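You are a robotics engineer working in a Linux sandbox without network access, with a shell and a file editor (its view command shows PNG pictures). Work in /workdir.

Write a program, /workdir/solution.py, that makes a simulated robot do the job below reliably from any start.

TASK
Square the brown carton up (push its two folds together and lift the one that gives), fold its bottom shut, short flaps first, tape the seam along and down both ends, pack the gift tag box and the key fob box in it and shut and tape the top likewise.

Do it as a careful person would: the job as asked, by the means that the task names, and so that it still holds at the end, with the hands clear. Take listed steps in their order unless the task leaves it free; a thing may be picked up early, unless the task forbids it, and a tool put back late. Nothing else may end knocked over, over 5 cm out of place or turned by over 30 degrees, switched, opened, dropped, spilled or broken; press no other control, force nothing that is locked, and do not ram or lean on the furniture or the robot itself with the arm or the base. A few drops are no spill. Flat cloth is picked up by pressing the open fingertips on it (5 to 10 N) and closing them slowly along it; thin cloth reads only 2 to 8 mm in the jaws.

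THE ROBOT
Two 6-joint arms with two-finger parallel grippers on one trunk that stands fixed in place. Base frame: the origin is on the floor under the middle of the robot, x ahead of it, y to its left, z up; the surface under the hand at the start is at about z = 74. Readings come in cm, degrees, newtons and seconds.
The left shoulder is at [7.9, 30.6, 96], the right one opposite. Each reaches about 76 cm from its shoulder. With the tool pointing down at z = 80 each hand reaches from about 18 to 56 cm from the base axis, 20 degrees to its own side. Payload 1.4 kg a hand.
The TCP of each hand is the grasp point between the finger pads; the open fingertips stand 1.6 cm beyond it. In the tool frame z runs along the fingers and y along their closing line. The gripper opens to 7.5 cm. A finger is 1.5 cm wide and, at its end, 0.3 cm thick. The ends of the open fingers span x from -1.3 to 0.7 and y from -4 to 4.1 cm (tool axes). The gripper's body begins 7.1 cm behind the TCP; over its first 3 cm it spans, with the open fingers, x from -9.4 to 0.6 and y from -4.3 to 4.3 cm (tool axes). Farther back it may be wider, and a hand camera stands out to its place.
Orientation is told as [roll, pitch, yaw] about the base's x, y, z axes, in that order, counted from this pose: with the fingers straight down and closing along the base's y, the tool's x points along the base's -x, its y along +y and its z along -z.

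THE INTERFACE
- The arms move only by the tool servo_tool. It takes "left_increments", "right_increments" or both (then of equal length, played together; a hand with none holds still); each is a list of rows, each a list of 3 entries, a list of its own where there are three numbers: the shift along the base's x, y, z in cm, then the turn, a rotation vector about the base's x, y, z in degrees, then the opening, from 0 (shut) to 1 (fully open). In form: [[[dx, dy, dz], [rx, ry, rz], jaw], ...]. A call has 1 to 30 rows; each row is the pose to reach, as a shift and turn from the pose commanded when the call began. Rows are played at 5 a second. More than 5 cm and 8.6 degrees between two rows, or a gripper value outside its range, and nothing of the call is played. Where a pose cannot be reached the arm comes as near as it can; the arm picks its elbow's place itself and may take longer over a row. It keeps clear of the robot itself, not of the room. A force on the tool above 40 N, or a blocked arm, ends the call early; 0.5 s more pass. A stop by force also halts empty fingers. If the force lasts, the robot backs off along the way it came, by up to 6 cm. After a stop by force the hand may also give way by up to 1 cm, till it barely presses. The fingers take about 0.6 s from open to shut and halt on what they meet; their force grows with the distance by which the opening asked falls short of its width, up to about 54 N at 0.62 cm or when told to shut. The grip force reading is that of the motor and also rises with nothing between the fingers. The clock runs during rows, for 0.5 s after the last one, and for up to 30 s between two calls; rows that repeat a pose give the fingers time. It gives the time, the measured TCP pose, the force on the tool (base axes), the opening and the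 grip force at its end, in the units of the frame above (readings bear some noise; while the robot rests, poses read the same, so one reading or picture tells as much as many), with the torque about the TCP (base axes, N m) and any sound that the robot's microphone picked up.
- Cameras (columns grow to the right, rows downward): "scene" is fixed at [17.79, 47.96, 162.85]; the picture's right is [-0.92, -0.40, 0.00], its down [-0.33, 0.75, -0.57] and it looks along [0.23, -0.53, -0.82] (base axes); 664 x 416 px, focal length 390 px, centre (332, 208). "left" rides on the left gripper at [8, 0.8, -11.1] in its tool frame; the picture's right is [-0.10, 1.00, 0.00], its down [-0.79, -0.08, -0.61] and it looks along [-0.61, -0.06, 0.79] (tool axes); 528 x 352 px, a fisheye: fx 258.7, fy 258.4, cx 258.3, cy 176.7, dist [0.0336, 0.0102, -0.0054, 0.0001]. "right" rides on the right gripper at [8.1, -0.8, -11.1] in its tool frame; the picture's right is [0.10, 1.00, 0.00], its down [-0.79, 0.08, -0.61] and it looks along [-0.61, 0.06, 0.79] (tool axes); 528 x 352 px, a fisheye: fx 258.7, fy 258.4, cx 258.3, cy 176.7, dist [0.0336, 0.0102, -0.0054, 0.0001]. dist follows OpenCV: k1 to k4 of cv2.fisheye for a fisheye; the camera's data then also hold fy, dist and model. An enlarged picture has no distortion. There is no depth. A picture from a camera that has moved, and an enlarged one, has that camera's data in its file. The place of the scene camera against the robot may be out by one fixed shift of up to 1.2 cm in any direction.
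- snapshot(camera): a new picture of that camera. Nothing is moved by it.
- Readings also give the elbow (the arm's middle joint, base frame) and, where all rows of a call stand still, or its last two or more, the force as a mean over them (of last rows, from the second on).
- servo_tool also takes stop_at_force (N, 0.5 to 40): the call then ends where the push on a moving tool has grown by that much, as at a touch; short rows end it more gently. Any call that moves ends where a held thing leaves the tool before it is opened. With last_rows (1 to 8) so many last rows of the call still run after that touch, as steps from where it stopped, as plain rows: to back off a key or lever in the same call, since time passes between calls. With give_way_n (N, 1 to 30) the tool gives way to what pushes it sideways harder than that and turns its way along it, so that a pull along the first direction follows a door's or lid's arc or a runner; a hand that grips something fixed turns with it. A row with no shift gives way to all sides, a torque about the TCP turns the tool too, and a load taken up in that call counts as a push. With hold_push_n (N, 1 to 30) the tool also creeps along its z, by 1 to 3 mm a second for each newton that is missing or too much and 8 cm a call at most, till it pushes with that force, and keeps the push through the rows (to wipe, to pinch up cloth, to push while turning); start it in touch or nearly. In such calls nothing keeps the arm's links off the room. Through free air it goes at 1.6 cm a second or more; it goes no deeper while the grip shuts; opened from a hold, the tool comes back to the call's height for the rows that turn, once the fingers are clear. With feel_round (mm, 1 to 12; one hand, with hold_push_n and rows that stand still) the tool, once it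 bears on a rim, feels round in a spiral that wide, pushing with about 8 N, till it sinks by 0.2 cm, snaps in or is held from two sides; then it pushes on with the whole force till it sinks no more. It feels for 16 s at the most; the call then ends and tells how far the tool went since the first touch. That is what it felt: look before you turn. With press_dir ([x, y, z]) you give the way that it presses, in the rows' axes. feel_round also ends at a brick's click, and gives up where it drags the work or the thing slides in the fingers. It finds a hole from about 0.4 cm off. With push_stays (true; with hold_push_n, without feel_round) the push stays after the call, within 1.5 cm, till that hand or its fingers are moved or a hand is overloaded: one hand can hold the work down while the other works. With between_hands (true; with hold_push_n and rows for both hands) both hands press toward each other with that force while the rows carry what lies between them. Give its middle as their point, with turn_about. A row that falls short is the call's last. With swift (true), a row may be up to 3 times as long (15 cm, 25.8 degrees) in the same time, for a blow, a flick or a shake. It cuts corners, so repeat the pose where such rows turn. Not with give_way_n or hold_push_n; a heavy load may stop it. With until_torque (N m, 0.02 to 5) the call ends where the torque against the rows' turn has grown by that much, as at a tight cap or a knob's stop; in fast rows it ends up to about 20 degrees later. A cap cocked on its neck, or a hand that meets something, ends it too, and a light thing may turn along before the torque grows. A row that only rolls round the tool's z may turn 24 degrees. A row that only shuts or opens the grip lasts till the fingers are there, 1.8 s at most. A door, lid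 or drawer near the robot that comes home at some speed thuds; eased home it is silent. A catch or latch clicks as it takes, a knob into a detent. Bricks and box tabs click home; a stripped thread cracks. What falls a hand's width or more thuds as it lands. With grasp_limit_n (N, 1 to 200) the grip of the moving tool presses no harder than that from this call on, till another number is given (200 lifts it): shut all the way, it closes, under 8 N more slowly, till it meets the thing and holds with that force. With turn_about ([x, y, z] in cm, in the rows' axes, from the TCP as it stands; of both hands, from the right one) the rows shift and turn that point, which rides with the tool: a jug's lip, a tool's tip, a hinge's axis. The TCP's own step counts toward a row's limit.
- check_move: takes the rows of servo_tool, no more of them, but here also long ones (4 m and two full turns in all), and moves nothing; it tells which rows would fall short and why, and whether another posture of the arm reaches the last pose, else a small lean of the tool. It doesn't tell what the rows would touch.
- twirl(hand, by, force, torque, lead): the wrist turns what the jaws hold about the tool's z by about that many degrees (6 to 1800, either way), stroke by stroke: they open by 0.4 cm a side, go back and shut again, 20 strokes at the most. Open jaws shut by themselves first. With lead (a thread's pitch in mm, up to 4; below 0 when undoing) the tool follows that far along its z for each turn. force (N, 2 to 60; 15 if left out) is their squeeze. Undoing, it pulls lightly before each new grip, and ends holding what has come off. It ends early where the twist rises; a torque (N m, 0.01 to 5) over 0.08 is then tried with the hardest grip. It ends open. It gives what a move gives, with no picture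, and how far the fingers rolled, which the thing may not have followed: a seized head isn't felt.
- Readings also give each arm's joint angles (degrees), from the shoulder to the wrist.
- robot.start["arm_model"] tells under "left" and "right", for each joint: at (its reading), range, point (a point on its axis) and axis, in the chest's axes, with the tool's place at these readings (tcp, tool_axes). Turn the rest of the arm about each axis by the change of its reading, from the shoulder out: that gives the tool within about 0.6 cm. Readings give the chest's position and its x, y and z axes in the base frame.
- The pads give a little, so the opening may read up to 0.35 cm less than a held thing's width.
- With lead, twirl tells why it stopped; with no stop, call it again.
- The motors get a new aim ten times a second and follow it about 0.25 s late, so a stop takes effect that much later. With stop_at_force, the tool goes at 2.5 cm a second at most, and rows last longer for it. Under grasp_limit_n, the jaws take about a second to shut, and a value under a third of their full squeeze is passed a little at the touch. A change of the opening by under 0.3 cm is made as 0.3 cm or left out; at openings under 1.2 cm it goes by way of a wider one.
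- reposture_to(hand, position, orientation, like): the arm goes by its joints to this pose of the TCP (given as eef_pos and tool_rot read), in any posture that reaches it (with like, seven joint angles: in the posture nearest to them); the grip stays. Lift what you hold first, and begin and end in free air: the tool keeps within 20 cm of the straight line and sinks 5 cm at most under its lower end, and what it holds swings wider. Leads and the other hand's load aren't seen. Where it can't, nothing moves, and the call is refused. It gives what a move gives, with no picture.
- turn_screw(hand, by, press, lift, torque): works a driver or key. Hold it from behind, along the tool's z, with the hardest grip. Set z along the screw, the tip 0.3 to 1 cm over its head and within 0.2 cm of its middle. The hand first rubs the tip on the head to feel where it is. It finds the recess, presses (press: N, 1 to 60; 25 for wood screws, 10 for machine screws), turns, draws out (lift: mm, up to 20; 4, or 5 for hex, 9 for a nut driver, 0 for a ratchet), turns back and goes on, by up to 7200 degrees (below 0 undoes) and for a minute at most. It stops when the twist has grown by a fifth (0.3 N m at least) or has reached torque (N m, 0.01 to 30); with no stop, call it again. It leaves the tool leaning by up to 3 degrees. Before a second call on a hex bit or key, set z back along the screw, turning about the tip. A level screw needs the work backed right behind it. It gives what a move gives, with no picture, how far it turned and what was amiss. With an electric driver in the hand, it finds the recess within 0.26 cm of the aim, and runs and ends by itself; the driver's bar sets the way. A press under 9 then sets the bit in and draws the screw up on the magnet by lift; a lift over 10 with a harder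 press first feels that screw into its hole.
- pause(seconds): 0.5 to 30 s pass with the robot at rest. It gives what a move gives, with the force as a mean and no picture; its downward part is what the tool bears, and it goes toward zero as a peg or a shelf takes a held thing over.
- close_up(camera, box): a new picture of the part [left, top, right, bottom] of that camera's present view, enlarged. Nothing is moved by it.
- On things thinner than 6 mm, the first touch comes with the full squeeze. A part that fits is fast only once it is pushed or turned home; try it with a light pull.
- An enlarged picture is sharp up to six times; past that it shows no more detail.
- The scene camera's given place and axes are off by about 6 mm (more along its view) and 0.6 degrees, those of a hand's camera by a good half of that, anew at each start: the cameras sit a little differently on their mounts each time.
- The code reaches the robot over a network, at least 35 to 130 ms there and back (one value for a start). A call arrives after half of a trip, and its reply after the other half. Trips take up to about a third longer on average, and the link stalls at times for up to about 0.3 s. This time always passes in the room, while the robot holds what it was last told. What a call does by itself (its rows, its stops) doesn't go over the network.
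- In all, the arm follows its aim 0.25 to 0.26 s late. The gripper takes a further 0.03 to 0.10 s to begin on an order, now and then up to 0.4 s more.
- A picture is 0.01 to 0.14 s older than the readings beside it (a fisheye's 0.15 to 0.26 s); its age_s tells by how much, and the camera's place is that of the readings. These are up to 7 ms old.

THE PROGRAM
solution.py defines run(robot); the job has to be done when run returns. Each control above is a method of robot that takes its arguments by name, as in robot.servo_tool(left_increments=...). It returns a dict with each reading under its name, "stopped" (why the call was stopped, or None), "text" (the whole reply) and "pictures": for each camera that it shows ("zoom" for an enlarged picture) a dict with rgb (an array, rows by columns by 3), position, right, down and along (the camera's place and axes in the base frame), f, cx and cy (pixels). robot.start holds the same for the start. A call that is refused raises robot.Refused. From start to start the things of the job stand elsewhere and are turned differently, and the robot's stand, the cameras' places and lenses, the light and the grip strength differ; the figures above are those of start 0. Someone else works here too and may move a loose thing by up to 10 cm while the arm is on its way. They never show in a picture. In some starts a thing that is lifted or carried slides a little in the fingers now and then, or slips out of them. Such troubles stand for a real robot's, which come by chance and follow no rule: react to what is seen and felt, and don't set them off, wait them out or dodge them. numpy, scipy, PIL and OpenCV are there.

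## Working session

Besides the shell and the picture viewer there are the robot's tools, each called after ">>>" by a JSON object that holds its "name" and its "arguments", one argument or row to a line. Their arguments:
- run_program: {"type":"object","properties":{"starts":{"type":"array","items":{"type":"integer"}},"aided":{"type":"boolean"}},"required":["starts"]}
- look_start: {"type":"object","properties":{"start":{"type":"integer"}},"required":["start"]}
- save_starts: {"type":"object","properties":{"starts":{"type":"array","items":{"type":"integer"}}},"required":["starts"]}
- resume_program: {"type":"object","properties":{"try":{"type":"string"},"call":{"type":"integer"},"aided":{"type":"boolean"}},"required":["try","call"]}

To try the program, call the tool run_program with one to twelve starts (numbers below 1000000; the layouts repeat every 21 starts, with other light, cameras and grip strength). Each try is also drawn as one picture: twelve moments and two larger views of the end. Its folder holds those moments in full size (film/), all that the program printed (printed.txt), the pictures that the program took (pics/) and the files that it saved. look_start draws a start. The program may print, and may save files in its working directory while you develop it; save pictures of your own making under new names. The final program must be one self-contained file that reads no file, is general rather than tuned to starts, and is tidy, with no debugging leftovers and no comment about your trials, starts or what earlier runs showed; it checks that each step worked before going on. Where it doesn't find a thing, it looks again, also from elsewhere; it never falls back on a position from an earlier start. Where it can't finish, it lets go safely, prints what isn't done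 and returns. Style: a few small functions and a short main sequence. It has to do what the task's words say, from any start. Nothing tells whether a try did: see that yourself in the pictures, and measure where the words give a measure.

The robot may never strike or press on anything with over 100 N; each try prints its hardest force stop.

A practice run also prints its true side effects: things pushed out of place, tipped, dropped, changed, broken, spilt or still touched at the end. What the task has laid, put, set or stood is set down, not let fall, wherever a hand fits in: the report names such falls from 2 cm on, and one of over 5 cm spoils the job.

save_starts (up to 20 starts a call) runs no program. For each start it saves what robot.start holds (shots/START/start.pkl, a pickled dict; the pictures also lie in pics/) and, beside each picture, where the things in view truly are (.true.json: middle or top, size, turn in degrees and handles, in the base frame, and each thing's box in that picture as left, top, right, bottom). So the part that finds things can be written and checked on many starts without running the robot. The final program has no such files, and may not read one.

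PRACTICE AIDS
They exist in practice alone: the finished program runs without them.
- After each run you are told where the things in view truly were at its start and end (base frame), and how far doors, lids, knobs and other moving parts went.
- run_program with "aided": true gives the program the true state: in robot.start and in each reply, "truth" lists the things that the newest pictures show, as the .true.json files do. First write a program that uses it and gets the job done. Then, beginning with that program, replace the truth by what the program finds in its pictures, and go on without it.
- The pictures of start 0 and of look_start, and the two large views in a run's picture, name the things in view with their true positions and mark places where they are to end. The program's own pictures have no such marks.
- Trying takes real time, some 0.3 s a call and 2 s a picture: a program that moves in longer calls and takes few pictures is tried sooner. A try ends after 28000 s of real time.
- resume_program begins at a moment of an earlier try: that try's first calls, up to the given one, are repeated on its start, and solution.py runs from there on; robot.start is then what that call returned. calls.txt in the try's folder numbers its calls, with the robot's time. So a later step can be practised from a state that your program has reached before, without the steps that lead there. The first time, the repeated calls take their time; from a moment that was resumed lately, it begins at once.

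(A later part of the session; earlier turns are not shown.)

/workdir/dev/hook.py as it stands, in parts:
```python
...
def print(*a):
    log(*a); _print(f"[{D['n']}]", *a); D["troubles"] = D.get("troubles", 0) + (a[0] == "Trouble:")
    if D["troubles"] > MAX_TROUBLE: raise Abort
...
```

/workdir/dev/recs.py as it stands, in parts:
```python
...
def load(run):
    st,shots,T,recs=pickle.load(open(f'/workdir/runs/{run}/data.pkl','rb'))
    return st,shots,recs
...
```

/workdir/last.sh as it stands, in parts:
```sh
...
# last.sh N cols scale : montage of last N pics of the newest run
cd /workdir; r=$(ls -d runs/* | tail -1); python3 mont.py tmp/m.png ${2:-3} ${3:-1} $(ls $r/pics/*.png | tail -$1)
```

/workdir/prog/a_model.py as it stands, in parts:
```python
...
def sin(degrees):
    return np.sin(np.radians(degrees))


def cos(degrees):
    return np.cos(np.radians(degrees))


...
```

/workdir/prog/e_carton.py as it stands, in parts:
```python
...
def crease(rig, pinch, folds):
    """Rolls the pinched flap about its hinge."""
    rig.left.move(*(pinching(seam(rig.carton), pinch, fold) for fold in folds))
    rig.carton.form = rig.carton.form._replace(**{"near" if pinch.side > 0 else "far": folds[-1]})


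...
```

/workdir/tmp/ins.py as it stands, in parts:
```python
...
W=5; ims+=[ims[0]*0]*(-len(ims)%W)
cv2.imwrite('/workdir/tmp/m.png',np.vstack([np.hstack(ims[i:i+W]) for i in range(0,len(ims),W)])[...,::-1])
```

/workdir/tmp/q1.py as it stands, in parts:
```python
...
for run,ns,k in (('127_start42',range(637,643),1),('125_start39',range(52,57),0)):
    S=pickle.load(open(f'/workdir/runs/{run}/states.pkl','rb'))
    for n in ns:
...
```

>>> {"name": "run_program", "arguments": {
  "starts": [100,101,102,103,104,105,106,107,108,109]
}}

```text
start 100: the program ran to its end; ended at 1240 s after 644 calls; force stops 0; side effects: none; picture: runs/132_start100/film.png
truly, at the start (base frame, cm): brown carton middle [39.5, -4.8, 74.2], turned -89.0 degrees; gift tag box middle [51.8, 11.9, 77.7], turned -81.0 degrees; brown carton inside top [35.0, -4.8, 81.8], turned -89.0 degrees; key fob box middle [34.3, 26.5, 77.0], turned -155.0 degrees; blue tape gun middle [43.1, -43.8, 76.9], turned 17.0 degrees; brown carton right bottom flap middle [31.2, -23.4, 74.4], turned to -0.0 degrees (shut 90.0, open 0.0); brown carton back bottom flap middle [30.7, -19.9, 75.1], turned to 0.0 degrees (shut 90.0, open 0.0); brown carton back wall middle [39.6, -19.8, 75.1], turned to 178.0 degrees (shut 90.0, open 0.0); brown carton back top flap middle [48.5, -19.7, 75.1], turned to 0.0 degrees (shut 90.0, open 0.0)
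truly, at the end (base frame, cm): brown carton middle [42.9, -10.0, 79.2], turned 161.0 degrees; brown carton front top flap middle [44.1, -6.4, 84.3], turned to 90.2 degrees (shut 90.0, open 0.0); brown carton right top flap middle [38.4, -0.2, 83.6], turned to 95.0 degrees (shut 90.0, open 0.0); brown carton right wall middle [34.8, 1.0, 79.2], turned to 89.2 degrees (shut 90.0, open 0.0); brown carton back top flap middle [46.5, 0.9, 84.3], turned to 90.3 degrees (shut 90.0, open 0.0); brown carton back wall middle [47.8, 4.5, 79.2], turned to 90.8 degrees (shut 90.0, open 0.0)
truly, parts that move: brown carton right bottom flap turns from 90 (shut) to 0 (open) degrees: -0 at the start, -0 to 167.3 on the way, 91.8 at the end; brown carton back bottom flap turns from 90 (shut) to 0 (open) degrees: 0 at the start, -2.8 to 90.5 on the way, 90 at the end; brown carton back wall turns from 90 (shut) to 0 (open) degrees: 178 at the start, 45 to 178 on the way, 90.8 at the end; brown carton back top flap turns from 90 (shut) to 0 (open) degrees: 0 at the start, -3.1 to 90.3 on the way, 90.3 at the end; brown carton left bottom flap turns from 90 (shut) to 0 (open) degrees: 0 at the start, 0 to 167.3 on the way, 89.7 at the end; brown carton front bottom flap turns from 90 (shut) to 0 (open) degrees: 0 at the start, 0 to 90.5 on the way, 90 at the end; brown carton left wall turns from 90 (shut) to 0 (open) degrees: 2 at the start, 2 to 135 on the way, 89.2 at the end; brown carton left top flap turns from 90 (shut) to 0 (open) degrees: 0 at the start, 0 to 95.2 on the way, 90 at the end
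Trouble: the tape gun has slid in the fingers
Done.

start 101: the program ran to its end; ended at 1065 s after 566 calls; force stops 0; side effects: none; picture: runs/132_start101/film.png
truly, at the start (base frame, cm): brown carton middle [47.9, -5.7, 74.2], turned -85.0 degrees; gift tag box middle [53.7, 12.8, 77.7], turned -113.0 degrees; brown carton inside top [43.4, -6.2, 81.8], turned -85.0 degrees; key fob box middle [55.2, 25.8, 77.0], turned -150.0 degrees; brown carton front bottom flap middle [39.0, -6.6, 74.2], turned to 0.0 degrees (shut 90.0, open 0.0); brown carton left bottom flap middle [39.1, -3.0, 74.8], turned to 0.0 degrees (shut 90.0, open 0.0); brown carton back bottom flap middle [40.5, -21.5, 75.1], turned to 0.0 degrees (shut 90.0, open 0.0); brown carton left wall middle [47.6, -2.2, 74.8], turned to 2.0 degrees (shut 90.0, open 0.0); brown carton back wall middle [49.3, -20.7, 75.1], turned to 178.0 degrees (shut 90.0, open 0.0); brown carton left top flap middle [56.0, -1.4, 74.8], turned to 0.0 degrees (shut 90.0, open 0.0); brown carton front top flap middle [56.7, -4.9, 74.2], turned to 0.0 degrees (shut 90.0, open 0.0); brown carton back top flap middle [58.1, -19.8, 75.1], turned to 0.0 degrees (shut 90.0, open 0.0)
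truly, at the end (base frame, cm): brown carton middle [42.1, -9.6, 79.2], turned 160.0 degrees; brown carton front top flap middle [43.4, -6.0, 84.3], turned to 90.2 degrees (shut 90.0, open 0.0); brown carton right top flap middle [37.8, 0.3, 83.5], turned to 95.5 degrees (shut 90.0, open 0.0); brown carton right wall middle [34.2, 1.5, 79.2], turned to 89.2 degrees (shut 90.0, open 0.0); brown carton back top flap middle [45.9, 1.3, 84.3], turned to 90.3 degrees (shut 90.0, open 0.0); brown carton left top flap middle [51.6, -4.9, 83.9], turned to 90.0 degrees (shut 90.0, open 0.0); brown carton back wall middle [47.3, 4.9, 79.2], turned to 90.8 degrees (shut 90.0, open 0.0)
truly, parts that move: brown carton front bottom flap turns from 90 (shut) to 0 (open) degrees: 0 at the start, -0.3 to 90.4 on the way, 90 at the end; brown carton left bottom flap turns from 90 (shut) to 0 (open) degrees: 0 at the start, 0 to 167.3 on the way, 89.7 at the end; brown carton back bottom flap turns from 90 (shut) to 0 (open) degrees: 0 at the start, -1.4 to 90.5 on the way, 90 at the end; brown carton left wall turns from 90 (shut) to 0 (open) degrees: 2 at the start, 2 to 135 on the way, 89.2 at the end; brown carton back wall turns from 90 (shut) to 0 (open) degrees: 178 at the start, 45 to 178 on the way, 90.8 at the end; brown carton left top flap turns from 90 (shut) to 0 (open) degrees: 0 at the start, 0 to 99.2 on the way, 90 at the end; brown carton front top flap turns from 90 (shut) to 0 (open) degrees: 0 at the start, -1.3 to 90.3 on the way, 90.2 at the end; brown carton back top flap turns from 90 (shut) to 0 (open) degrees: 0 at the start, -1.8 to 90.4 on the way, 90.3 at the end
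Done.

start 102: the program ran to its end; ended at 1157 s after 624 calls; force stops 0; side effects: none; picture: runs/132_start102/film.png
truly, at the start (base frame, cm): brown carton middle [47.7, -9.4, 74.2], turned -93.0 degrees; gift tag box middle [58.6, 9.8, 77.7], turned 88.0 degrees; brown carton inside top [43.2, -9.1, 81.8], turned -93.0 degrees; key fob box middle [41.9, 20.6, 77.0], turned -88.0 degrees; brown carton left bottom flap middle [39.4, -5.4, 74.8], turned to 0.0 degrees (shut 90.0, open 0.0); brown carton right bottom flap middle [38.1, -27.4, 74.4], turned to -0.0 degrees (shut 90.0, open 0.0); brown carton front bottom flap middle [38.8, -8.9, 74.2], turned to 0.0 degrees (shut 90.0, open 0.0); brown carton left wall middle [47.9, -5.9, 74.8], turned to 2.0 degrees (shut 90.0, open 0.0); brown carton back bottom flap middle [38.0, -23.8, 75.1], turned to 0.0 degrees (shut 90.0, open 0.0); blue tape gun middle [54.2, -53.1, 76.9], turned 14.0 degrees; brown carton back wall middle [46.8, -24.3, 75.1], turned to 178.0 degrees (shut 90.0, open 0.0); brown carton left top flap middle [56.3, -6.3, 74.8], turned to 0.0 degrees (shut 90.0, open 0.0); brown carton front top flap middle [56.5, -9.9, 74.2], turned to 0.0 degrees (shut 90.0, open 0.0); brown carton back top flap middle [55.7, -24.8, 75.1], turned to 0.0 degrees (shut 90.0, open 0.0)
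truly, at the end (base frame, cm): brown carton middle [41.9, -10.9, 79.2], turned 161.0 degrees; brown carton front top flap middle [43.2, -7.3, 84.3], turned to 90.1 degrees (shut 90.0, open 0.0); brown carton right top flap middle [37.4, -1.1, 83.6], turned to 95.2 degrees (shut 90.0, open 0.0); brown carton right wall middle [33.8, 0.1, 79.2], turned to 89.2 degrees (shut 90.0, open 0.0); brown carton back top flap middle [45.5, 0.1, 84.3], turned to 90.3 degrees (shut 90.0, open 0.0); brown carton back wall middle [46.8, 3.7, 79.2], turned to 90.8 degrees (shut 90.0, open 0.0)
truly, parts that move: brown carton left bottom flap turns from 90 (shut) to 0 (open) degrees: 0 at the start, 0 to 167 on the way, 89.7 at the end; brown carton right bottom flap turns from 90 (shut) to 0 (open) degrees: -0 at the start, -0 to 166.8 on the way, 91.5 at the end; brown carton front bottom flap turns from 90 (shut) to 0 (open) degrees: 0 at the start, -0.8 to 90.4 on the way, 90 at the end; brown carton left wall turns from 90 (shut) to 0 (open) degrees: 2 at the start, 2 to 135 on the way, 89.2 at the end; brown carton back bottom flap turns from 90 (shut) to 0 (open) degrees: 0 at the start, -2.3 to 90.5 on the way, 90 at the end; brown carton back wall turns from 90 (shut) to 0 (open) degrees: 178 at the start, 45 to 178 on the way, 90.8 at the end; brown carton left top flap turns from 90 (shut) to 0 (open) degrees: 0 at the start, 0 to 98.7 on the way, 90 at the end; brown carton front top flap turns from 90 (shut) to 0 (open) degrees: 0 at the start, -1 to 90.3 on the way, 90.1 at the end
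Trouble: right hand out of reach, approached as far as the arm can: row 1 (row 1: the arm can't take that pose from this posture; short by 0.0 cm and 3.0 degrees)
Trouble: stopped in row 6 (left hand): the held thing left the tool; the commanded pose is now the measured one
Trouble: stopped in row 13 (right hand): the held thing left the tool; the commanded pose is now the measured one
Done.

start 103: the program ran to its end; ended at 1330 s after 708 calls; force stops 0; side effects: none; picture: runs/132_start103/film.png
truly, at the start (base frame, cm): brown carton middle [46.3, -16.8, 74.2], turned -88.0 degrees; gift tag box middle [57.0, 0.8, 77.7], turned -85.0 degrees; brown carton inside top [41.9, -17.0, 81.8], turned -88.0 degrees; key fob box middle [49.4, 13.2, 77.0], turned 4.0 degrees; brown carton right bottom flap middle [38.5, -35.6, 74.4], turned to -0.0 degrees (shut 90.0, open 0.0); brown carton back bottom flap middle [38.0, -32.1, 75.1], turned to 0.0 degrees (shut 90.0, open 0.0); brown carton back wall middle [46.9, -31.8, 75.1], turned to 178.0 degrees (shut 90.0, open 0.0); brown carton front bottom flap middle [37.5, -17.1, 74.2], turned to 0.0 degrees (shut 90.0, open 0.0); blue tape gun middle [58.2, -60.1, 76.9], turned 19.0 degrees; brown carton back top flap middle [55.7, -31.5, 75.1], turned to 0.0 degrees (shut 90.0, open 0.0)
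truly, at the end (base frame, cm): brown carton middle [42.4, -9.6, 79.2], turned 160.0 degrees; brown carton front top flap middle [43.7, -6.0, 84.3], turned to 90.2 degrees (shut 90.0, open 0.0); brown carton right top flap middle [38.0, 0.2, 83.6], turned to 94.7 degrees (shut 90.0, open 0.0); brown carton right wall middle [34.4, 1.5, 79.2], turned to 89.2 degrees (shut 90.0, open 0.0); brown carton back top flap middle [46.2, 1.3, 84.3], turned to 90.3 degrees (shut 90.0, open 0.0); brown carton left top flap middle [51.8, -4.9, 83.9], turned to 90.0 degrees (shut 90.0, open 0.0); brown carton back wall middle [47.5, 4.9, 79.2], turned to 90.8 degrees (shut 90.0, open 0.0)
truly, parts that move: brown carton right bottom flap turns from 90 (shut) to 0 (open) degrees: -0 at the start, -0 to 167.7 on the way, 91.8 at the end; brown carton back bottom flap turns from 90 (shut) to 0 (open) degrees: 0 at the start, -2.2 to 90.5 on the way, 90 at the end; brown carton back wall turns from 90 (shut) to 0 (open) degrees: 178 at the start, 45 to 178 on the way, 90.8 at the end; brown carton front bottom flap turns from 90 (shut) to 0 (open) degrees: 0 at the start, 0 to 90.4 on the way, 90 at the end; brown carton back top flap turns from 90 (shut) to 0 (open) degrees: 0 at the start, -2.7 to 90.4 on the way, 90.3 at the end; brown carton left bottom flap turns from 90 (shut) to 0 (open) degrees: 0 at the start, 0 to 167.6 on the way, 89.7 at the end; brown carton left wall turns from 90 (shut) to 0 (open) degrees: 2 at the start, 2 to 135 on the way, 89.2 at the end; brown carton left top flap turns from 90 (shut) to 0 (open) degrees: 0 at the start, 0 to 98.3 on the way, 90 at the end
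Trouble: stopped in row 28 (right hand): the held thing left the tool; the commanded pose is now the measured one
Trouble: the tape gun has slid in the fingers
Trouble: the tape gun has slid in the fingers
Trouble: the tape gun has slid in the fingers
Trouble: stopped in row 12 (right hand): the held thing left the tool; the commanded pose is now the measured one
Done.

start 104: the program ran to its end; ended at 1184 s after 615 calls; force stops 0; side effects: none; picture: runs/132_start104/film.png
truly, at the start (base frame, cm): brown carton middle [47.4, -5.2, 74.2], turned -65.0 degrees; gift tag box middle [63.5, 12.3, 77.7], turned -172.0 degrees; brown carton inside top [43.4, -7.1, 81.8], turned -65.0 degrees; key fob box middle [55.4, 24.8, 77.0], turned 1.0 degrees; brown carton right bottom flap middle [47.4, -25.6, 74.4], turned to -0.0 degrees (shut 90.0, open 0.0); brown carton back bottom flap middle [45.6, -22.6, 75.1], turned to 0.0 degrees (shut 90.0, open 0.0); blue tape gun middle [55.8, -48.5, 76.9], turned 0.0 degrees; brown carton back wall middle [53.7, -18.9, 75.1], turned to 178.0 degrees (shut 90.0, open 0.0); brown carton front bottom flap middle [39.4, -8.9, 74.2], turned to 0.0 degrees (shut 90.0, open 0.0)
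truly, at the end (base frame, cm): brown carton middle [41.9, -10.2, 79.2], turned 158.0 degrees; brown carton front top flap middle [43.3, -6.6, 84.3], turned to 90.2 degrees (shut 90.0, open 0.0); brown carton right top flap middle [37.9, -0.2, 83.6], turned to 95.4 degrees (shut 90.0, open 0.0); brown carton right wall middle [34.3, 1.2, 79.2], turned to 89.2 degrees (shut 90.0, open 0.0); brown carton back top flap middle [46.1, 0.6, 84.3], turned to 90.3 degrees (shut 90.0, open 0.0); brown carton left top flap middle [51.5, -5.8, 83.9], turned to 90.0 degrees (shut 90.0, open 0.0); brown carton back wall middle [47.5, 4.1, 79.2], turned to 90.8 degrees (shut 90.0, open 0.0)
truly, parts that move: brown carton right bottom flap turns from 90 (shut) to 0 (open) degrees: -0 at the start, -0 to 168 on the way, 92.1 at the end; brown carton back bottom flap turns from 90 (shut) to 0 (open) degrees: 0 at the start, -1.6 to 90.5 on the way, 90 at the end; brown carton back wall turns from 90 (shut) to 0 (open) degrees: 178 at the start, 45 to 178 on the way, 90.8 at the end; brown carton front bottom flap turns from 90 (shut) to 0 (open) degrees: 0 at the start, -1 to 90.4 on the way, 90 at the end; brown carton left bottom flap turns from 90 (shut) to 0 (open) degrees: 0 at the start, 0 to 167.5 on the way, 89.7 at the end; brown carton left wall turns from 90 (shut) to 0 (open) degrees: 2 at the start, 2 to 135 on the way, 89.2 at the end; brown carton left top flap turns from 90 (shut) to 0 (open) degrees: 0 at the start, 0 to 94.2 on the way, 90 at the end; brown carton front top flap turns from 90 (shut) to 0 (open) degrees: 0 at the start, -2 to 90.3 on the way, 90.2 at the end
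Trouble: the gift tag box isn't in the fingers
Done.

start 105: the program ran to its end; ended at 1141 s after 594 calls; force stops 0; side effects: none; picture: runs/132_start105/film.png
truly, at the start (base frame, cm): brown carton middle [45.4, -25.7, 74.2], turned -101.0 degrees; gift tag box middle [63.6, -5.3, 77.7], turned -51.0 degrees; brown carton inside top [41.1, -24.9, 81.8], turned -101.0 degrees; key fob box middle [57.7, 8.7, 77.0], turned 59.0 degrees; brown carton left bottom flap middle [37.8, -20.6, 74.8], turned to 0.0 degrees (shut 90.0, open 0.0); brown carton front bottom flap middle [36.7, -24.0, 74.2], turned to 0.0 degrees (shut 90.0, open 0.0); brown carton left wall middle [46.1, -22.3, 74.8], turned to 2.0 degrees (shut 90.0, open 0.0); brown carton back bottom flap middle [33.8, -38.7, 75.1], turned to 0.0 degrees (shut 90.0, open 0.0); brown carton back wall middle [42.5, -40.4, 75.1], turned to 178.0 degrees (shut 90.0, open 0.0); brown carton left top flap middle [54.5, -24.0, 74.8], turned to 0.0 degrees (shut 90.0, open 0.0); brown carton front top flap middle [54.2, -27.5, 74.2], turned to 0.0 degrees (shut 90.0, open 0.0); brown carton back top flap middle [51.2, -42.2, 75.1], turned to 0.0 degrees (shut 90.0, open 0.0)
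truly, at the end (base frame, cm): brown carton middle [41.6, -9.7, 79.2], turned 160.0 degrees; brown carton front top flap middle [42.9, -6.2, 84.3], turned to 90.1 degrees (shut 90.0, open 0.0); brown carton right top flap middle [37.3, 0.1, 83.6], turned to 95.3 degrees (shut 90.0, open 0.0); brown carton right wall middle [33.7, 1.4, 79.2], turned to 89.3 degrees (shut 90.0, open 0.0); brown carton back top flap middle [45.5, 1.1, 84.3], turned to 90.3 degrees (shut 90.0, open 0.0); brown carton left top flap middle [51.1, -5.1, 83.9], turned to 90.0 degrees (shut 90.0, open 0.0); brown carton back wall middle [46.8, 4.7, 79.2], turned to 90.7 degrees (shut 90.0, open 0.0)
truly, parts that move: brown carton left bottom flap turns from 90 (shut) to 0 (open) degrees: 0 at the start, 0 to 168.6 on the way, 89.7 at the end; brown carton front bottom flap turns from 90 (shut) to 0 (open) degrees: 0 at the start, 0 to 90.5 on the way, 90 at the end; brown carton left wall turns from 90 (shut) to 0 (open) degrees: 2 at the start, 2 to 135 on the way, 89.3 at the end; brown carton back bottom flap turns from 90 (shut) to 0 (open) degrees: 0 at the start, -1.5 to 90.5 on the way, 90 at the end; brown carton back wall turns from 90 (shut) to 0 (open) degrees: 178 at the start, 45 to 178 on the way, 90.7 at the end; brown carton left top flap turns from 90 (shut) to 0 (open) degrees: 0 at the start, 0 to 95.3 on the way, 90 at the end; brown carton front top flap turns from 90 (shut) to 0 (open) degrees: 0 at the start, -1.7 to 90.3 on the way, 90.1 at the end; brown carton back top flap turns from 90 (shut) to 0 (open) degrees: 0 at the start, -1.9 to 90.4 on the way, 90.3 at the end
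Done.

start 106: the program ran to its end; ended at 1264 s after 654 calls; force stops 0; side effects: none; picture: runs/132_start106/film.png
truly, at the start (base frame, cm): brown carton middle [44.4, -16.6, 74.2], turned -104.0 degrees; gift tag box middle [51.8, 1.7, 77.7], turned 69.0 degrees; brown carton inside top [40.1, -15.5, 81.8], turned -104.0 degrees; key fob box middle [52.6, 12.9, 77.0], turned -109.0 degrees; brown carton back bottom flap middle [32.2, -29.0, 75.1], turned to 0.0 degrees (shut 90.0, open 0.0); brown carton back wall middle [40.8, -31.1, 75.1], turned to 178.0 degrees (shut 90.0, open 0.0); brown carton front bottom flap middle [35.8, -14.5, 74.2], turned to 0.0 degrees (shut 90.0, open 0.0); brown carton left bottom flap middle [37.0, -11.1, 74.8], turned to 0.0 degrees (shut 90.0, open 0.0); brown carton left wall middle [45.2, -13.1, 74.8], turned to 2.0 degrees (shut 90.0, open 0.0); brown carton back top flap middle [49.5, -33.2, 75.1], turned to 0.0 degrees (shut 90.0, open 0.0); brown carton front top flap middle [53.0, -18.7, 74.2], turned to 0.0 degrees (shut 90.0, open 0.0); brown carton left top flap middle [53.5, -15.2, 74.8], turned to 0.0 degrees (shut 90.0, open 0.0); blue tape gun middle [47.1, -56.3, 76.9], turned 0.0 degrees
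truly, at the end (base frame, cm): brown carton middle [42.3, -9.7, 79.2], turned 161.0 degrees; brown carton front top flap middle [43.5, -6.1, 84.3], turned to 90.2 degrees (shut 90.0, open 0.0); brown carton right top flap middle [37.8, 0.0, 83.6], turned to 95.3 degrees (shut 90.0, open 0.0); brown carton right wall middle [34.1, 1.2, 79.2], turned to 89.2 degrees (shut 90.0, open 0.0); brown carton back top flap middle [45.9, 1.3, 84.3], turned to 90.3 degrees (shut 90.0, open 0.0); brown carton left top flap middle [51.7, -4.9, 83.9], turned to 90.0 degrees (shut 90.0, open 0.0); brown carton back wall middle [47.1, 4.9, 79.2], turned to 90.8 degrees (shut 90.0, open 0.0)
truly, parts that move: brown carton back bottom flap turns from 90 (shut) to 0 (open) degrees: 0 at the start, -3.1 to 90.5 on the way, 90 at the end; brown carton back wall turns from 90 (shut) to 0 (open) degrees: 178 at the start, 45 to 178 on the way, 90.8 at the end; brown carton front bottom flap turns from 90 (shut) to 0 (open) degrees: 0 at the start, -0.2 to 90.5 on the way, 90 at the end; brown carton left bottom flap turns from 90 (shut) to 0 (open) degrees: 0 at the start, 0 to 168.2 on the way, 89.7 at the end; brown carton left wall turns from 90 (shut) to 0 (open) degrees: 2 at the start, 2 to 135 on the way, 89.2 at the end; brown carton back top flap turns from 90 (shut) to 0 (open) degrees: 0 at the start, -1 to 90.4 on the way, 90.3 at the end; brown carton front top flap turns from 90 (shut) to 0 (open) degrees: 0 at the start, -0.7 to 90.3 on the way, 90.2 at the end; brown carton left top flap turns from 90 (shut) to 0 (open) degrees: 0 at the start, 0 to 98.6 on the way, 90 at the end
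Trouble: stopped in row 4 (right hand): the held thing left the tool; the commanded pose is now the measured one
Done.

start 107: the program ran to its end; ended at 1073 s after 564 calls; force stops 0; side effects: none; picture: runs/132_start107/film.png
truly, at the start (base frame, cm): brown carton middle [52.4, -11.4, 74.2], turned -90.0 degrees; gift tag box middle [65.0, 11.3, 77.7], turned -63.0 degrees; brown carton inside top [48.0, -11.4, 81.8], turned -90.0 degrees; key fob box middle [49.6, 19.3, 77.0], turned -171.0 degrees; brown carton back bottom flap middle [43.5, -26.3, 75.1], turned to 0.0 degrees (shut 90.0, open 0.0); brown carton front bottom flap middle [43.5, -11.3, 74.2], turned to 0.0 degrees (shut 90.0, open 0.0); brown carton left bottom flap middle [43.9, -7.8, 74.8], turned to 0.0 degrees (shut 90.0, open 0.0); brown carton back wall middle [52.4, -26.4, 75.1], turned to 178.0 degrees (shut 90.0, open 0.0); brown carton left wall middle [52.4, -7.9, 74.8], turned to 2.0 degrees (shut 90.0, open 0.0); brown carton back top flap middle [61.2, -26.4, 75.1], turned to 0.0 degrees (shut 90.0, open 0.0); brown carton front top flap middle [61.3, -11.4, 74.2], turned to 0.0 degrees (shut 90.0, open 0.0); brown carton left top flap middle [60.9, -7.9, 74.8], turned to 0.0 degrees (shut 90.0, open 0.0)
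truly, at the end (base frame, cm): brown carton middle [42.4, -10.0, 79.2], turned 161.0 degrees; brown carton front top flap middle [43.7, -6.4, 84.3], turned to 90.1 degrees (shut 90.0, open 0.0); brown carton right top flap middle [37.9, -0.3, 83.5], turned to 95.5 degrees (shut 90.0, open 0.0); brown carton right wall middle [34.3, 1.0, 79.2], turned to 89.3 degrees (shut 90.0, open 0.0); brown carton back top flap middle [46.1, 0.9, 84.3], turned to 90.3 degrees (shut 90.0, open 0.0); brown carton back wall middle [47.4, 4.5, 79.2], turned to 90.7 degrees (shut 90.0, open 0.0)
truly, parts that move: brown carton back bottom flap turns from 90 (shut) to 0 (open) degrees: 0 at the start, -0.6 to 90.5 on the way, 90 at the end; brown carton front bottom flap turns from 90 (shut) to 0 (open) degrees: 0 at the start, -0.8 to 90.4 on the way, 90 at the end; brown carton left bottom flap turns from 90 (shut) to 0 (open) degrees: 0 at the start, 0 to 167.3 on the way, 89.7 at the end; brown carton back wall turns from 90 (shut) to 0 (open) degrees: 178 at the start, 45 to 178 on the way, 90.7 at the end; brown carton left wall turns from 90 (shut) to 0 (open) degrees: 2 at the start, 2 to 135 on the way, 89.3 at the end; brown carton back top flap turns from 90 (shut) to 0 (open) degrees: 0 at the start, -1.9 to 90.4 on the way, 90.3 at the end; brown carton front top flap turns from 90 (shut) to 0 (open) degrees: 0 at the start, -1.4 to 90.3 on the way, 90.1 at the end; brown carton left top flap turns from 90 (shut) to 0 (open) degrees: 0 at the start, 0 to 92.5 on the way, 90 at the end
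Done.

start 108: the program ran to its end; ended at 1308 s after 687 calls; force stops 0; side effects: none; picture: runs/132_start108/film.png
truly, at the start (base frame, cm): brown carton middle [48.5, -6.5, 74.2], turned -76.0 degrees; gift tag box middle [51.5, 14.9, 77.7], turned 88.0 degrees; brown carton inside top [44.2, -7.5, 81.8], turned -76.0 degrees; key fob box middle [45.7, 25.8, 77.0], turned -95.0 degrees; brown carton left bottom flap middle [39.4, -5.1, 74.8], turned to 0.0 degrees (shut 90.0, open 0.0); brown carton front bottom flap middle [39.9, -8.6, 74.2], turned to 0.0 degrees (shut 90.0, open 0.0); brown carton back bottom flap middle [43.4, -23.2, 75.1], turned to 0.0 degrees (shut 90.0, open 0.0); brown carton left wall middle [47.7, -3.1, 74.8], turned to 2.0 degrees (shut 90.0, open 0.0); brown carton right bottom flap middle [44.6, -26.5, 74.4], turned to -0.0 degrees (shut 90.0, open 0.0); brown carton back wall middle [52.0, -21.1, 75.1], turned to 178.0 degrees (shut 90.0, open 0.0); brown carton right wall middle [52.9, -24.5, 74.4], turned to 2.0 degrees (shut 90.0, open 0.0); brown carton left top flap middle [55.9, -1.1, 74.8], turned to 0.0 degrees (shut 90.0, open 0.0); brown carton front top flap middle [57.1, -4.4, 74.2], turned to 0.0 degrees (shut 90.0, open 0.0); brown carton back top flap middle [60.7, -19.0, 75.1], turned to 0.0 degrees (shut 90.0, open 0.0)
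truly, at the end (base frame, cm): brown carton middle [42.6, -9.4, 79.2], turned 160.0 degrees; brown carton front top flap middle [43.9, -5.8, 84.3], turned to 90.2 degrees (shut 90.0, open 0.0); brown carton right top flap middle [38.1, 0.4, 83.6], turned to 94.8 degrees (shut 90.0, open 0.0); brown carton right wall middle [34.5, 1.6, 79.2], turned to 89.1 degrees (shut 90.0, open 0.0); brown carton back top flap middle [46.3, 1.5, 84.3], turned to 90.3 degrees (shut 90.0, open 0.0); brown carton left top flap middle [52.0, -4.7, 83.9], turned to 90.0 degrees (shut 90.0, open 0.0); brown carton back wall middle [47.6, 5.1, 79.2], turned to 90.9 degrees (shut 90.0, open 0.0)
truly, parts that move: brown carton left bottom flap turns from 90 (shut) to 0 (open) degrees: 0 at the start, 0 to 167.4 on the way, 89.7 at the end; brown carton front bottom flap turns from 90 (shut) to 0 (open) degrees: 0 at the start, -0.5 to 90.4 on the way, 90 at the end; brown carton back bottom flap turns from 90 (shut) to 0 (open) degrees: 0 at the start, -1.2 to 90.5 on the way, 90 at the end; brown carton left wall turns from 90 (shut) to 0 (open) degrees: 2 at the start, 2 to 135 on the way, 89.1 at the end; brown carton right bottom flap turns from 90 (shut) to 0 (open) degrees: -0 at the start, -0 to 167.3 on the way, 91.4 at the end; brown carton back wall turns from 90 (shut) to 0 (open) degrees: 178 at the start, 45 to 178 on the way, 90.9 at the end; brown carton right wall turns from 90 (shut) to 0 (open) degrees: 2 at the start, 2 to 135 on the way, 89.1 at the end; brown carton left top flap turns from 90 (shut) to 0 (open) degrees: 0 at the start, 0 to 94.5 on the way, 90 at the end
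Trouble: the tape gun has slid in the fingers
Trouble: the tape gun has slid in the fingers
Trouble: the tape gun has slid in the fingers
Done.

start 109: the program ran to its end; ended at 1085 s after 563 calls; force stops 0; side effects: none; picture: runs/132_start109/film.png
truly, at the start (base frame, cm): brown carton middle [46.0, -15.9, 74.2], turned -81.0 degrees; gift tag box middle [52.9, 2.1, 77.7], turned -98.0 degrees; brown carton inside top [41.6, -16.5, 81.8], turned -81.0 degrees; key fob box middle [57.4, 15.0, 77.0], turned 171.0 degrees; brown carton front bottom flap middle [37.2, -17.2, 74.2], turned to 0.0 degrees (shut 90.0, open 0.0); brown carton left bottom flap middle [37.1, -13.7, 74.8], turned to 0.0 degrees (shut 90.0, open 0.0); brown carton back bottom flap middle [39.5, -32.0, 75.1], turned to 0.0 degrees (shut 90.0, open 0.0); brown carton left wall middle [45.5, -12.4, 74.8], turned to 2.0 degrees (shut 90.0, open 0.0); brown carton back wall middle [48.2, -30.7, 75.1], turned to 178.0 degrees (shut 90.0, open 0.0); brown carton left top flap middle [53.9, -11.1, 74.8], turned to 0.0 degrees (shut 90.0, open 0.0); brown carton front top flap middle [54.8, -14.5, 74.2], turned to 0.0 degrees (shut 90.0, open 0.0); brown carton back top flap middle [57.0, -29.3, 75.1], turned to 0.0 degrees (shut 90.0, open 0.0); blue tape gun middle [53.2, -53.8, 76.9], turned -8.0 degrees
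truly, at the end (base frame, cm): brown carton middle [42.3, -9.8, 79.2], turned 160.0 degrees; brown carton front top flap middle [43.6, -6.2, 84.3], turned to 90.1 degrees (shut 90.0, open 0.0); brown carton right top flap middle [37.9, 0.0, 83.6], turned to 95.5 degrees (shut 90.0, open 0.0); brown carton right wall middle [34.3, 1.3, 79.2], turned to 89.2 degrees (shut 90.0, open 0.0); brown carton back top flap middle [46.0, 1.2, 84.3], turned to 90.3 degrees (shut 90.0, open 0.0); brown carton left top flap middle [51.8, -5.0, 83.9], turned to 90.0 degrees (shut 90.0, open 0.0); brown carton back wall middle [47.3, 4.8, 79.2], turned to 90.8 degrees (shut 90.0, open 0.0)
truly, parts that move: brown carton front bottom flap turns from 90 (shut) to 0 (open) degrees: 0 at the start, -0.4 to 90.4 on the way, 90 at the end; brown carton left bottom flap turns from 90 (shut) to 0 (open) degrees: 0 at the start, 0 to 166.9 on the way, 89.7 at the end; brown carton back bottom flap turns from 90 (shut) to 0 (open) degrees: 0 at the start, -1.9 to 90.5 on the way, 90 at the end; brown carton left wall turns from 90 (shut) to 0 (open) degrees: 2 at the start, 2 to 135 on the way, 89.2 at the end; brown carton back wall turns from 90 (shut) to 0 (open) degrees: 178 at the start, 45 to 178 on the way, 90.8 at the end; brown carton left top flap turns from 90 (shut) to 0 (open) degrees: 0 at the start, 0 to 93.1 on the way, 90 at the end; brown carton front top flap turns from 90 (shut) to 0 (open) degrees: 0 at the start, -1.4 to 90.3 on the way, 90.1 at the end; brown carton back top flap turns from 90 (shut) to 0 (open) degrees: 0 at the start, -0.8 to 90.4 on the way, 90.3 at the end
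Done.
```

```bash
cd /workdir && cp solution.py tmp/solution_132.py && cp -r prog tmp/prog_132 && ls runs/132_start103 runs/132_start103/film && ls runs/132_start103/pics | wc -l && ls runs/132_start103/pics | tail -8 && head -c 900 runs/132_start103/pics/$(ls runs/132_start103/pics | grep json | tail -1); echo; tail -5 runs/132_start103/calls.txt | cut -c1-250
```

```text
runs/132_start103:
calls.txt
film
film.png
pics
printed.txt
solution.py

runs/132_start103/film:
00_0s.png
01_36s.png
02_87s.png
03_132s.png
04_191s.png
05_310s.png
06_441s.png
07_681s.png
08_796s.png
09_936s.png
10_1155s.png
11_1330s.png
310
743_right.json
743_right.png
753_right.json
753_right.png
758_right.json
758_right.png
766_right.json
766_right.png
{"position": [40.92, -68.34, 84.47], "right": [-0.4128, 0.9107, -0.0173], "down": [0.0473, 0.0404, 0.998], "along": [0.9096, 0.4112, -0.0597], "f": 258.7, "cx": 258.3, "cy": 176.7, "fy": 258.4, "dist": [0.0336, 0.0102, -0.0054, 0.0001], "model": "fisheye", "age_s": 0.198}
704 1323.3 s servo_tool
705 1324.3 s pause
706 1324.4 s snapshot
707 1325.5 s servo_tool
708 1329.8 s servo_tool
```

View /workdir/runs/132_start103/film.png

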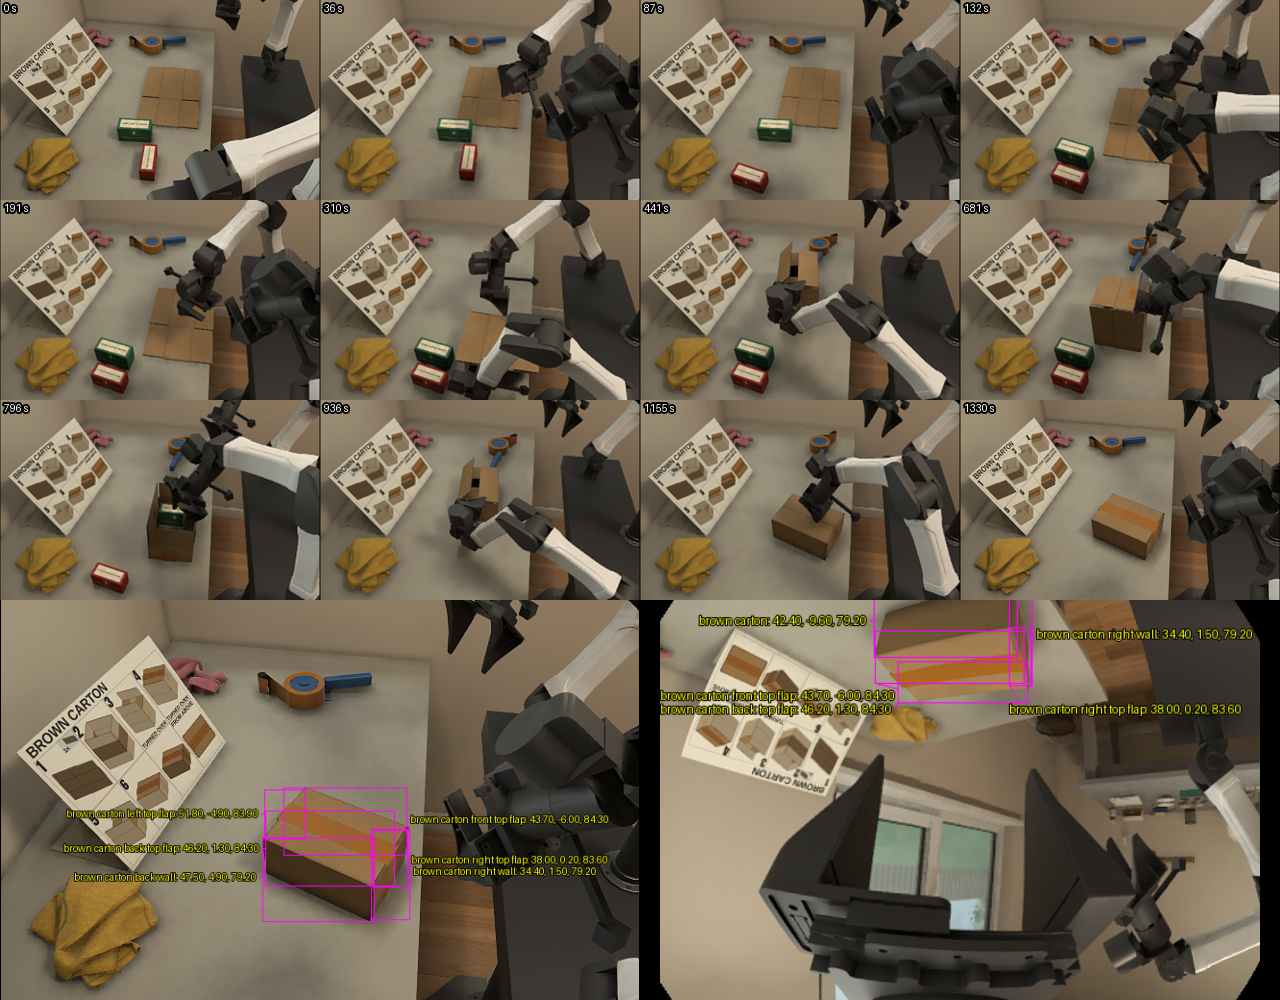

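```bash
cd /workdir && cat > dev/proof.py <<'EOF'
"""proof.py RUN ... : bottom near end, bottom seam, bottom far end, inside, top near end, last scene -> tmp/m.png"""
import sys,glob,json,cv2,numpy as np
def cam(f):
    j=json.load(open(f[:-3]+'json')); j['A']=np.array([j['right'],j['down'],j['along']]); j['p']=np.array(j['position']); return j
def proj(j,P):
    L=(P-j['p'])@j['A'].T; r=np.hypot(L[...,0],L[...,1]); t=np.arctan2(r,L[...,2]); k=j['dist']; d=t*(1+k[0]*t**2+k[1]*t**4+k[2]*t**6+k[3]*t**8)/np.maximum(r,1e-6)
    return np.stack([L[...,0]*d*j['f']+j['cx'],L[...,1]*d*j['fy']+j['cy']],-1)
def patch(f,c,a,b,wa=26,wb=20,s=8):
    i,k=np.meshgrid(np.arange(wa*s)/s-wa/2,np.arange(wb*s)/s-wb/2); px=np.float32(proj(cam(f),c+i[...,None]*a+k[...,None]*b))
    im=cv2.remap(cv2.imread(f),px[...,0],px[...,1],cv2.INTER_CUBIC); return np.uint8(np.clip(im*(150/max(np.percentile(im[...,2],60),1)),0,255))
def facing(f,c,n):
    j=cam(f); px=proj(j,c); return (j['p']-c)@n/np.linalg.norm(j['p']-c)-(not(60<px[0]<470 and 20<px[1]<220))
def area(im,lo,hi,smin):
    h=cv2.cvtColor(im,cv2.COLOR_BGR2HSV); return (((h[...,0].astype(int)-lo)%180<hi-lo)&(h[...,1]>smin)&(h[...,2]>25)).sum()
X,Y,Z=np.eye(3); U=np.array([np.cos(np.radians(161)),np.sin(np.radians(161)),0]); V=np.cross(Z,U); rows=[]
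for run in sys.argv[1:]:
    d=f'/workdir/runs/{run}/'; T=[float(l.split()[1]) for l in open(d+'calls.txt') if l.split()[-1]=='snapshot']
    F=[f for f in sorted(glob.glob(d+'pics/*.png'),key=lambda f:int(f.split('/')[-1].split('_')[0])) if 'scene' not in f and not f.split('/')[-1].startswith('000')]
    assert len(T)==len(F),(len(T),len(F))
    L=[l.split() for l in open(d+'calls.txt')]; crease=[float(b[1]) for a,b in zip(L,L[1:]) if b[-1]=='pause' and 4.5<float(b[1])-float(a[1])<6.5]
    gaps=[i+1 for i in range(len(T)-1) if T[i+1]-T[i]>70 and T[i]>crease[0]]
    split=max(zip(crease,crease[1:]),key=lambda c:c[1]-c[0]); mid=split[1]
    g1=max(g for g in gaps if T[g]<mid); g2=gaps[-1]; M=np.array([44.7,-2.5,0])
    c=M+U*11.3+Z*94; f1=max(F[g1:g1+5],key=lambda f:facing(f,c,U)); ims=[patch(f1,c,V,-Z)]
    c=M+Z*92; c=M+Z*91.9; f=max(F[g1:g1+5],key=lambda f:facing(f,c,Z)); 
    c=M+U*11.3+Z*87; f1=max(F[g1:g1+5],key=lambda f:facing(f,c,U)); ims=[patch(f1,c,V,-Z),patch(f,M+Z*91.9,U,-V,30)]
    c=np.array([40,-2,96.7]); j=g1+next(i for i in range(1,30) if T[g1+i+1]-T[g1+i]>11 and i>5 and 'right' in F[g1+i] and 'left' in F[g1+i-1] and T[g1+i-2]>0 and i>6)
    ims.append(patch(max(F[j+1:j+3],key=lambda f:facing(f,c,Z)),c,Y,X))
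    c=np.array([42.5,-1.5,88]); C=[f for f,t in zip(F,T) if T[j]+60<t<mid-25 and 'left' in f]
    P=[patch(f,c,-Y,-X,20,14) for f in C]; f=C[int(np.argmax([min(area(p,55,100,60),3*area(p,-12,6,110)) for p in P]))]; ims.append(patch(f,c,-Y,-X))
    c=M+U*11.3+Z*79.5; ims.append(patch(max(F[g2:g2+5],key=lambda f:facing(f,c,U)),c,V,-Z))
    s=cv2.imread(sorted(glob.glob(d+'film/*.png'))[-1]); h,w=s.shape[:2]; ims.append(cv2.resize(s[int(h*.12):int(h*.88),int(w*.2):int(w*.85)],(220,160),interpolation=cv2.INTER_AREA))
    row=np.ascontiguousarray(np.hstack(ims)); cv2.putText(row,f"{run} tapings {len(gaps)}",(3,12),0,.45,(0,255,255),1); rows.append(row)
cv2.imwrite('/workdir/tmp/m.png',np.vstack(rows))
EOF
python3 dev/proof.py $(for s in 100 101 102 103 104 105 106 107 108 109; do echo 132_start$s; done)
```

```text
(no output)
```

View /workdir/tmp/m.png

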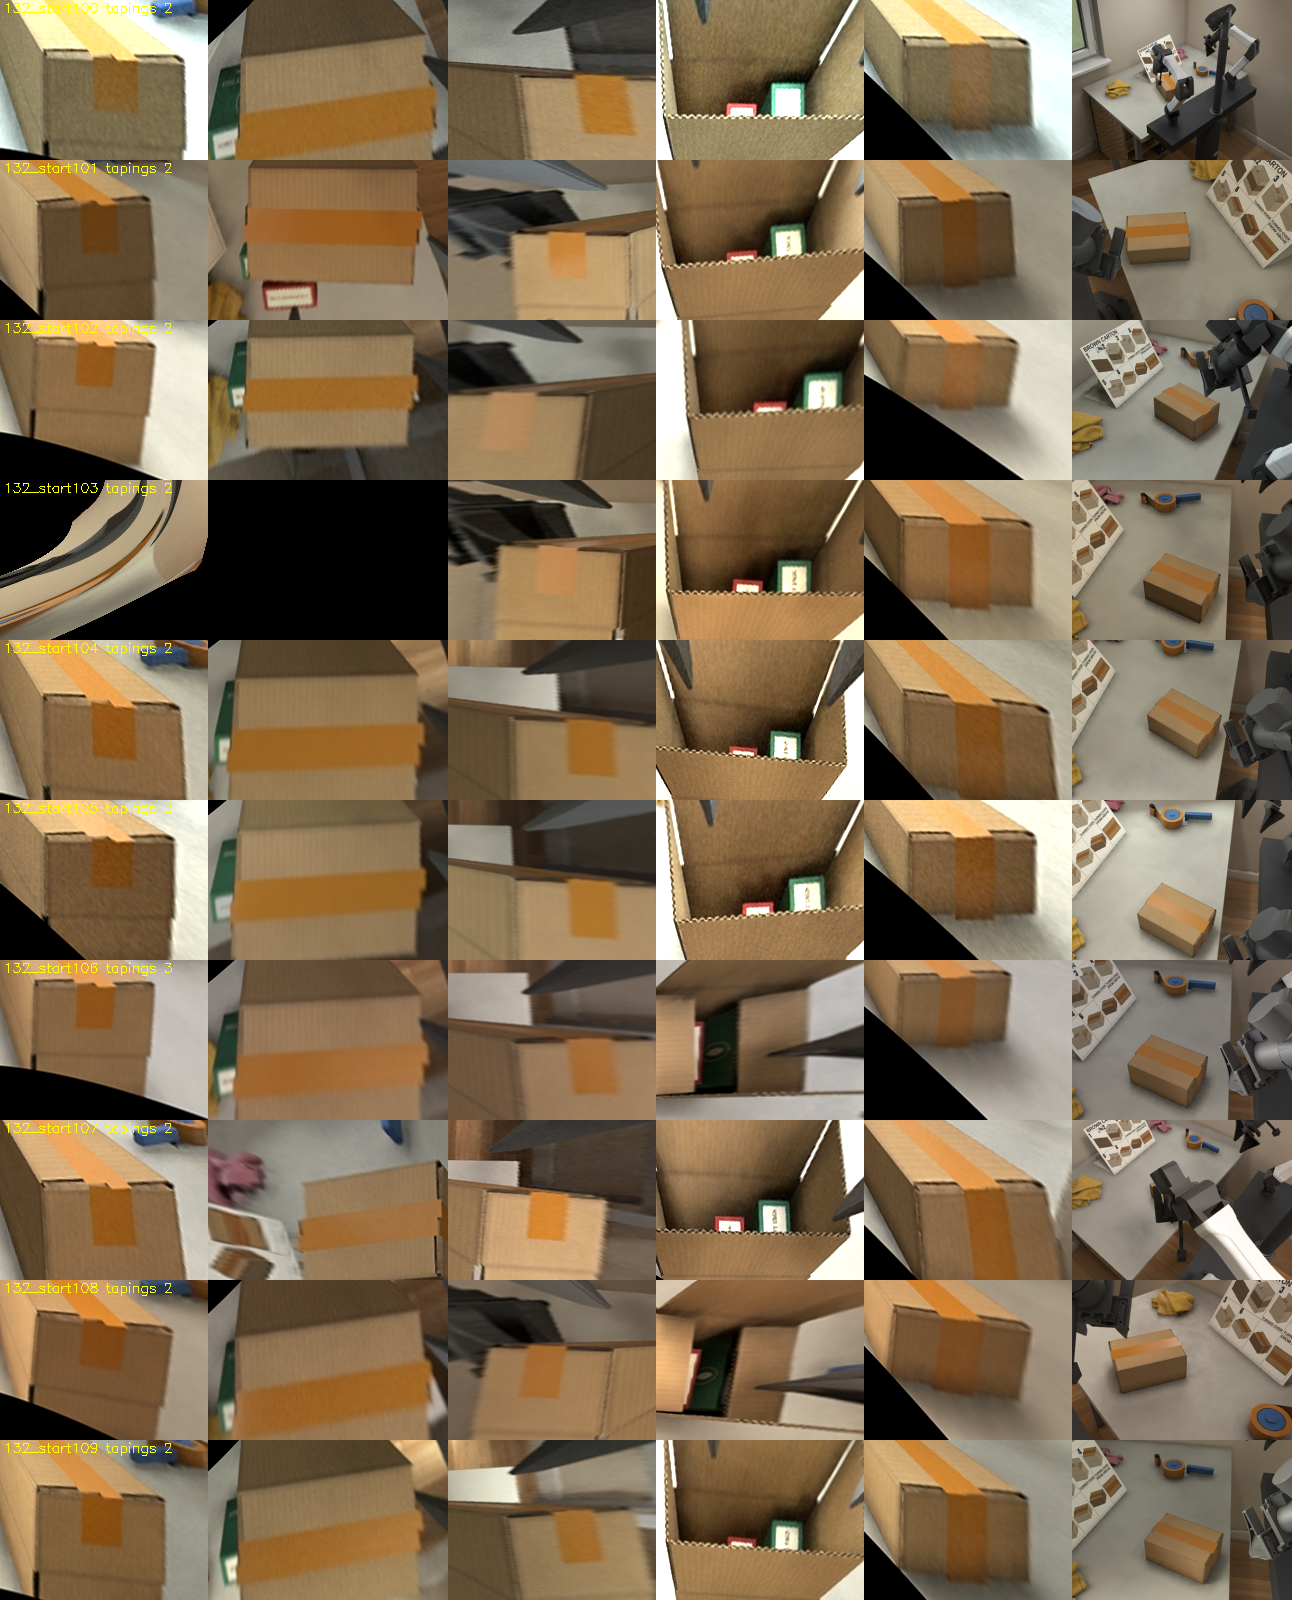

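```bash
cd /workdir && cat > dev/strip.py <<'EOF'
"""strip.py RUN t0 t1 : the program's pictures between two robot times -> tmp/m.png"""
import sys,glob,cv2,numpy as np
ims=[]
for spec in sys.argv[1:]:
    run,t0,t1=spec.split(':'); d=f'/workdir/runs/{run}/'; T=[float(l.split()[1]) for l in open(d+'calls.txt') if l.split()[-1]=='snapshot']
    F=[f for f in sorted(glob.glob(d+'pics/*.png'),key=lambda f:int(f.split('/')[-1].split('_')[0])) if 'scene' not in f and not f.split('/')[-1].startswith('000')]
    print(run,[(int(a),int(b)) for a,b in zip(T,T[1:]) if b-a>45])
    for f,t in zip(F,T):
        if float(t0)<=t<=float(t1):
            im=cv2.resize(cv2.imread(f)[:260],None,fx=.6,fy=.6,interpolation=cv2.INTER_AREA)[::-1,::-1].copy(); cv2.putText(im,f"{run[-3:]} {t:.0f}s {f.split('_')[-1][0]}",(3,150),0,.5,(0,255,255),1); ims.append(im)
if ims:
    W=5; ims+=[ims[0]*0]*(-len(ims)%W); cv2.imwrite('/workdir/tmp/m.png',np.vstack([np.hstack(ims[i:i+W]) for i in range(0,len(ims),W)]))
EOF
python3 dev/strip.py 132_start103:0:0 132_start106:0:0 132_start102:0:0 132_start108:0:0
```

```text
132_start103 [(264, 319), (492, 574), (1179, 1263)]
132_start106 [(262, 318), (489, 576), (944, 1031), (1135, 1222)]
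132_start102 [(273, 330), (500, 586), (1028, 1114)]
132_start108 [(270, 327), (499, 584), (1180, 1266)]
```

```bash
cd /workdir && python3 dev/strip.py 132_start103:570:665 132_start106:1025:1135 132_start106:1220:1235; python3 - <<'EOF'
L=[l.split() for l in open('/workdir/runs/132_start106/calls.txt')]
print([(l[0],l[1],l[-1][:5]) for l in L if 940<float(l[1])<1075])
EOF
```

```text
132_start103 [(264, 319), (492, 574), (1179, 1263)]
132_start106 [(262, 318), (489, 576), (944, 1031), (1135, 1222)]
132_start106 [(262, 318), (489, 576), (944, 1031), (1135, 1222)]
[('516', '943.3', 'servo'), ('517', '944.4', 'pause'), ('518', '944.5', 'snaps'), ('519', '949.2', 'servo'), ('520', '953.8', 'servo'), ('521', '958.6', 'servo'), ('522', '960.2', 'servo'), ('523', '965.8', 'servo'), ('524', '968.0', 'servo'), ('525', '974.6', 'servo'), ('526', '981.3', 'servo'), ('527', '983.8', 'servo'), ('528', '986.2', 'servo'), ('529', '990.8', 'servo'), ('530', '996.6', 'servo'), ('531', '999.2', 'servo'), ('532', '1001.0', 'servo'), ('533', '1001.8', 'servo'), ('534', '1004.4', 'servo'), ('535', '1008.1', 'servo'), ('536', '1011.1', 'servo'), ('537', '1014.7', 'servo'), ('538', '1020.4', 'servo'), ('539', '1025.5', 'servo'), ('540', '1027.3', 'servo'), ('541', '1028.9', 'servo'), ('542', '1030.4', 'servo'), ('543', '1031.5', 'pause'), ('544', '1031.5', 'snaps'), ('545', '1034.5', 'servo'), ('546', '1035.5', 'pause'), ('547', '1035.6', 'snaps'), ('548', '1039.0', 'servo'), ('549', '1040.0', 'pause'), ('550', '1040.1', 'snaps'), ('551', '1044.2', 'servo'), ('552', '1046.2', 'servo'), ('553', '1047.2', 'pause'), ('554', '1047.3', 'snaps'), ('555', '1048.5', 'pause'), ('556', '1048.6', 'snaps'), ('557', '1055.7', 'servo'), ('558', '1057.2', 'servo'), ('559', '1058.3', 'pause'), ('560', '1058.4',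 'snaps'), ('561', '1061.7', 'servo'), ('562', '1062.8', 'pause'), ('563', '1062.9', 'snaps'), ('564', '1065.6', 'servo'), ('565', '1067.4', 'servo'), ('566', '1068.5', 'pause'), ('567', '1068.5', 'snaps'), ('568', '1070.9', 'servo'), ('569', '1072.8', 'servo'), ('570', '1073.8', 'repos')]
```

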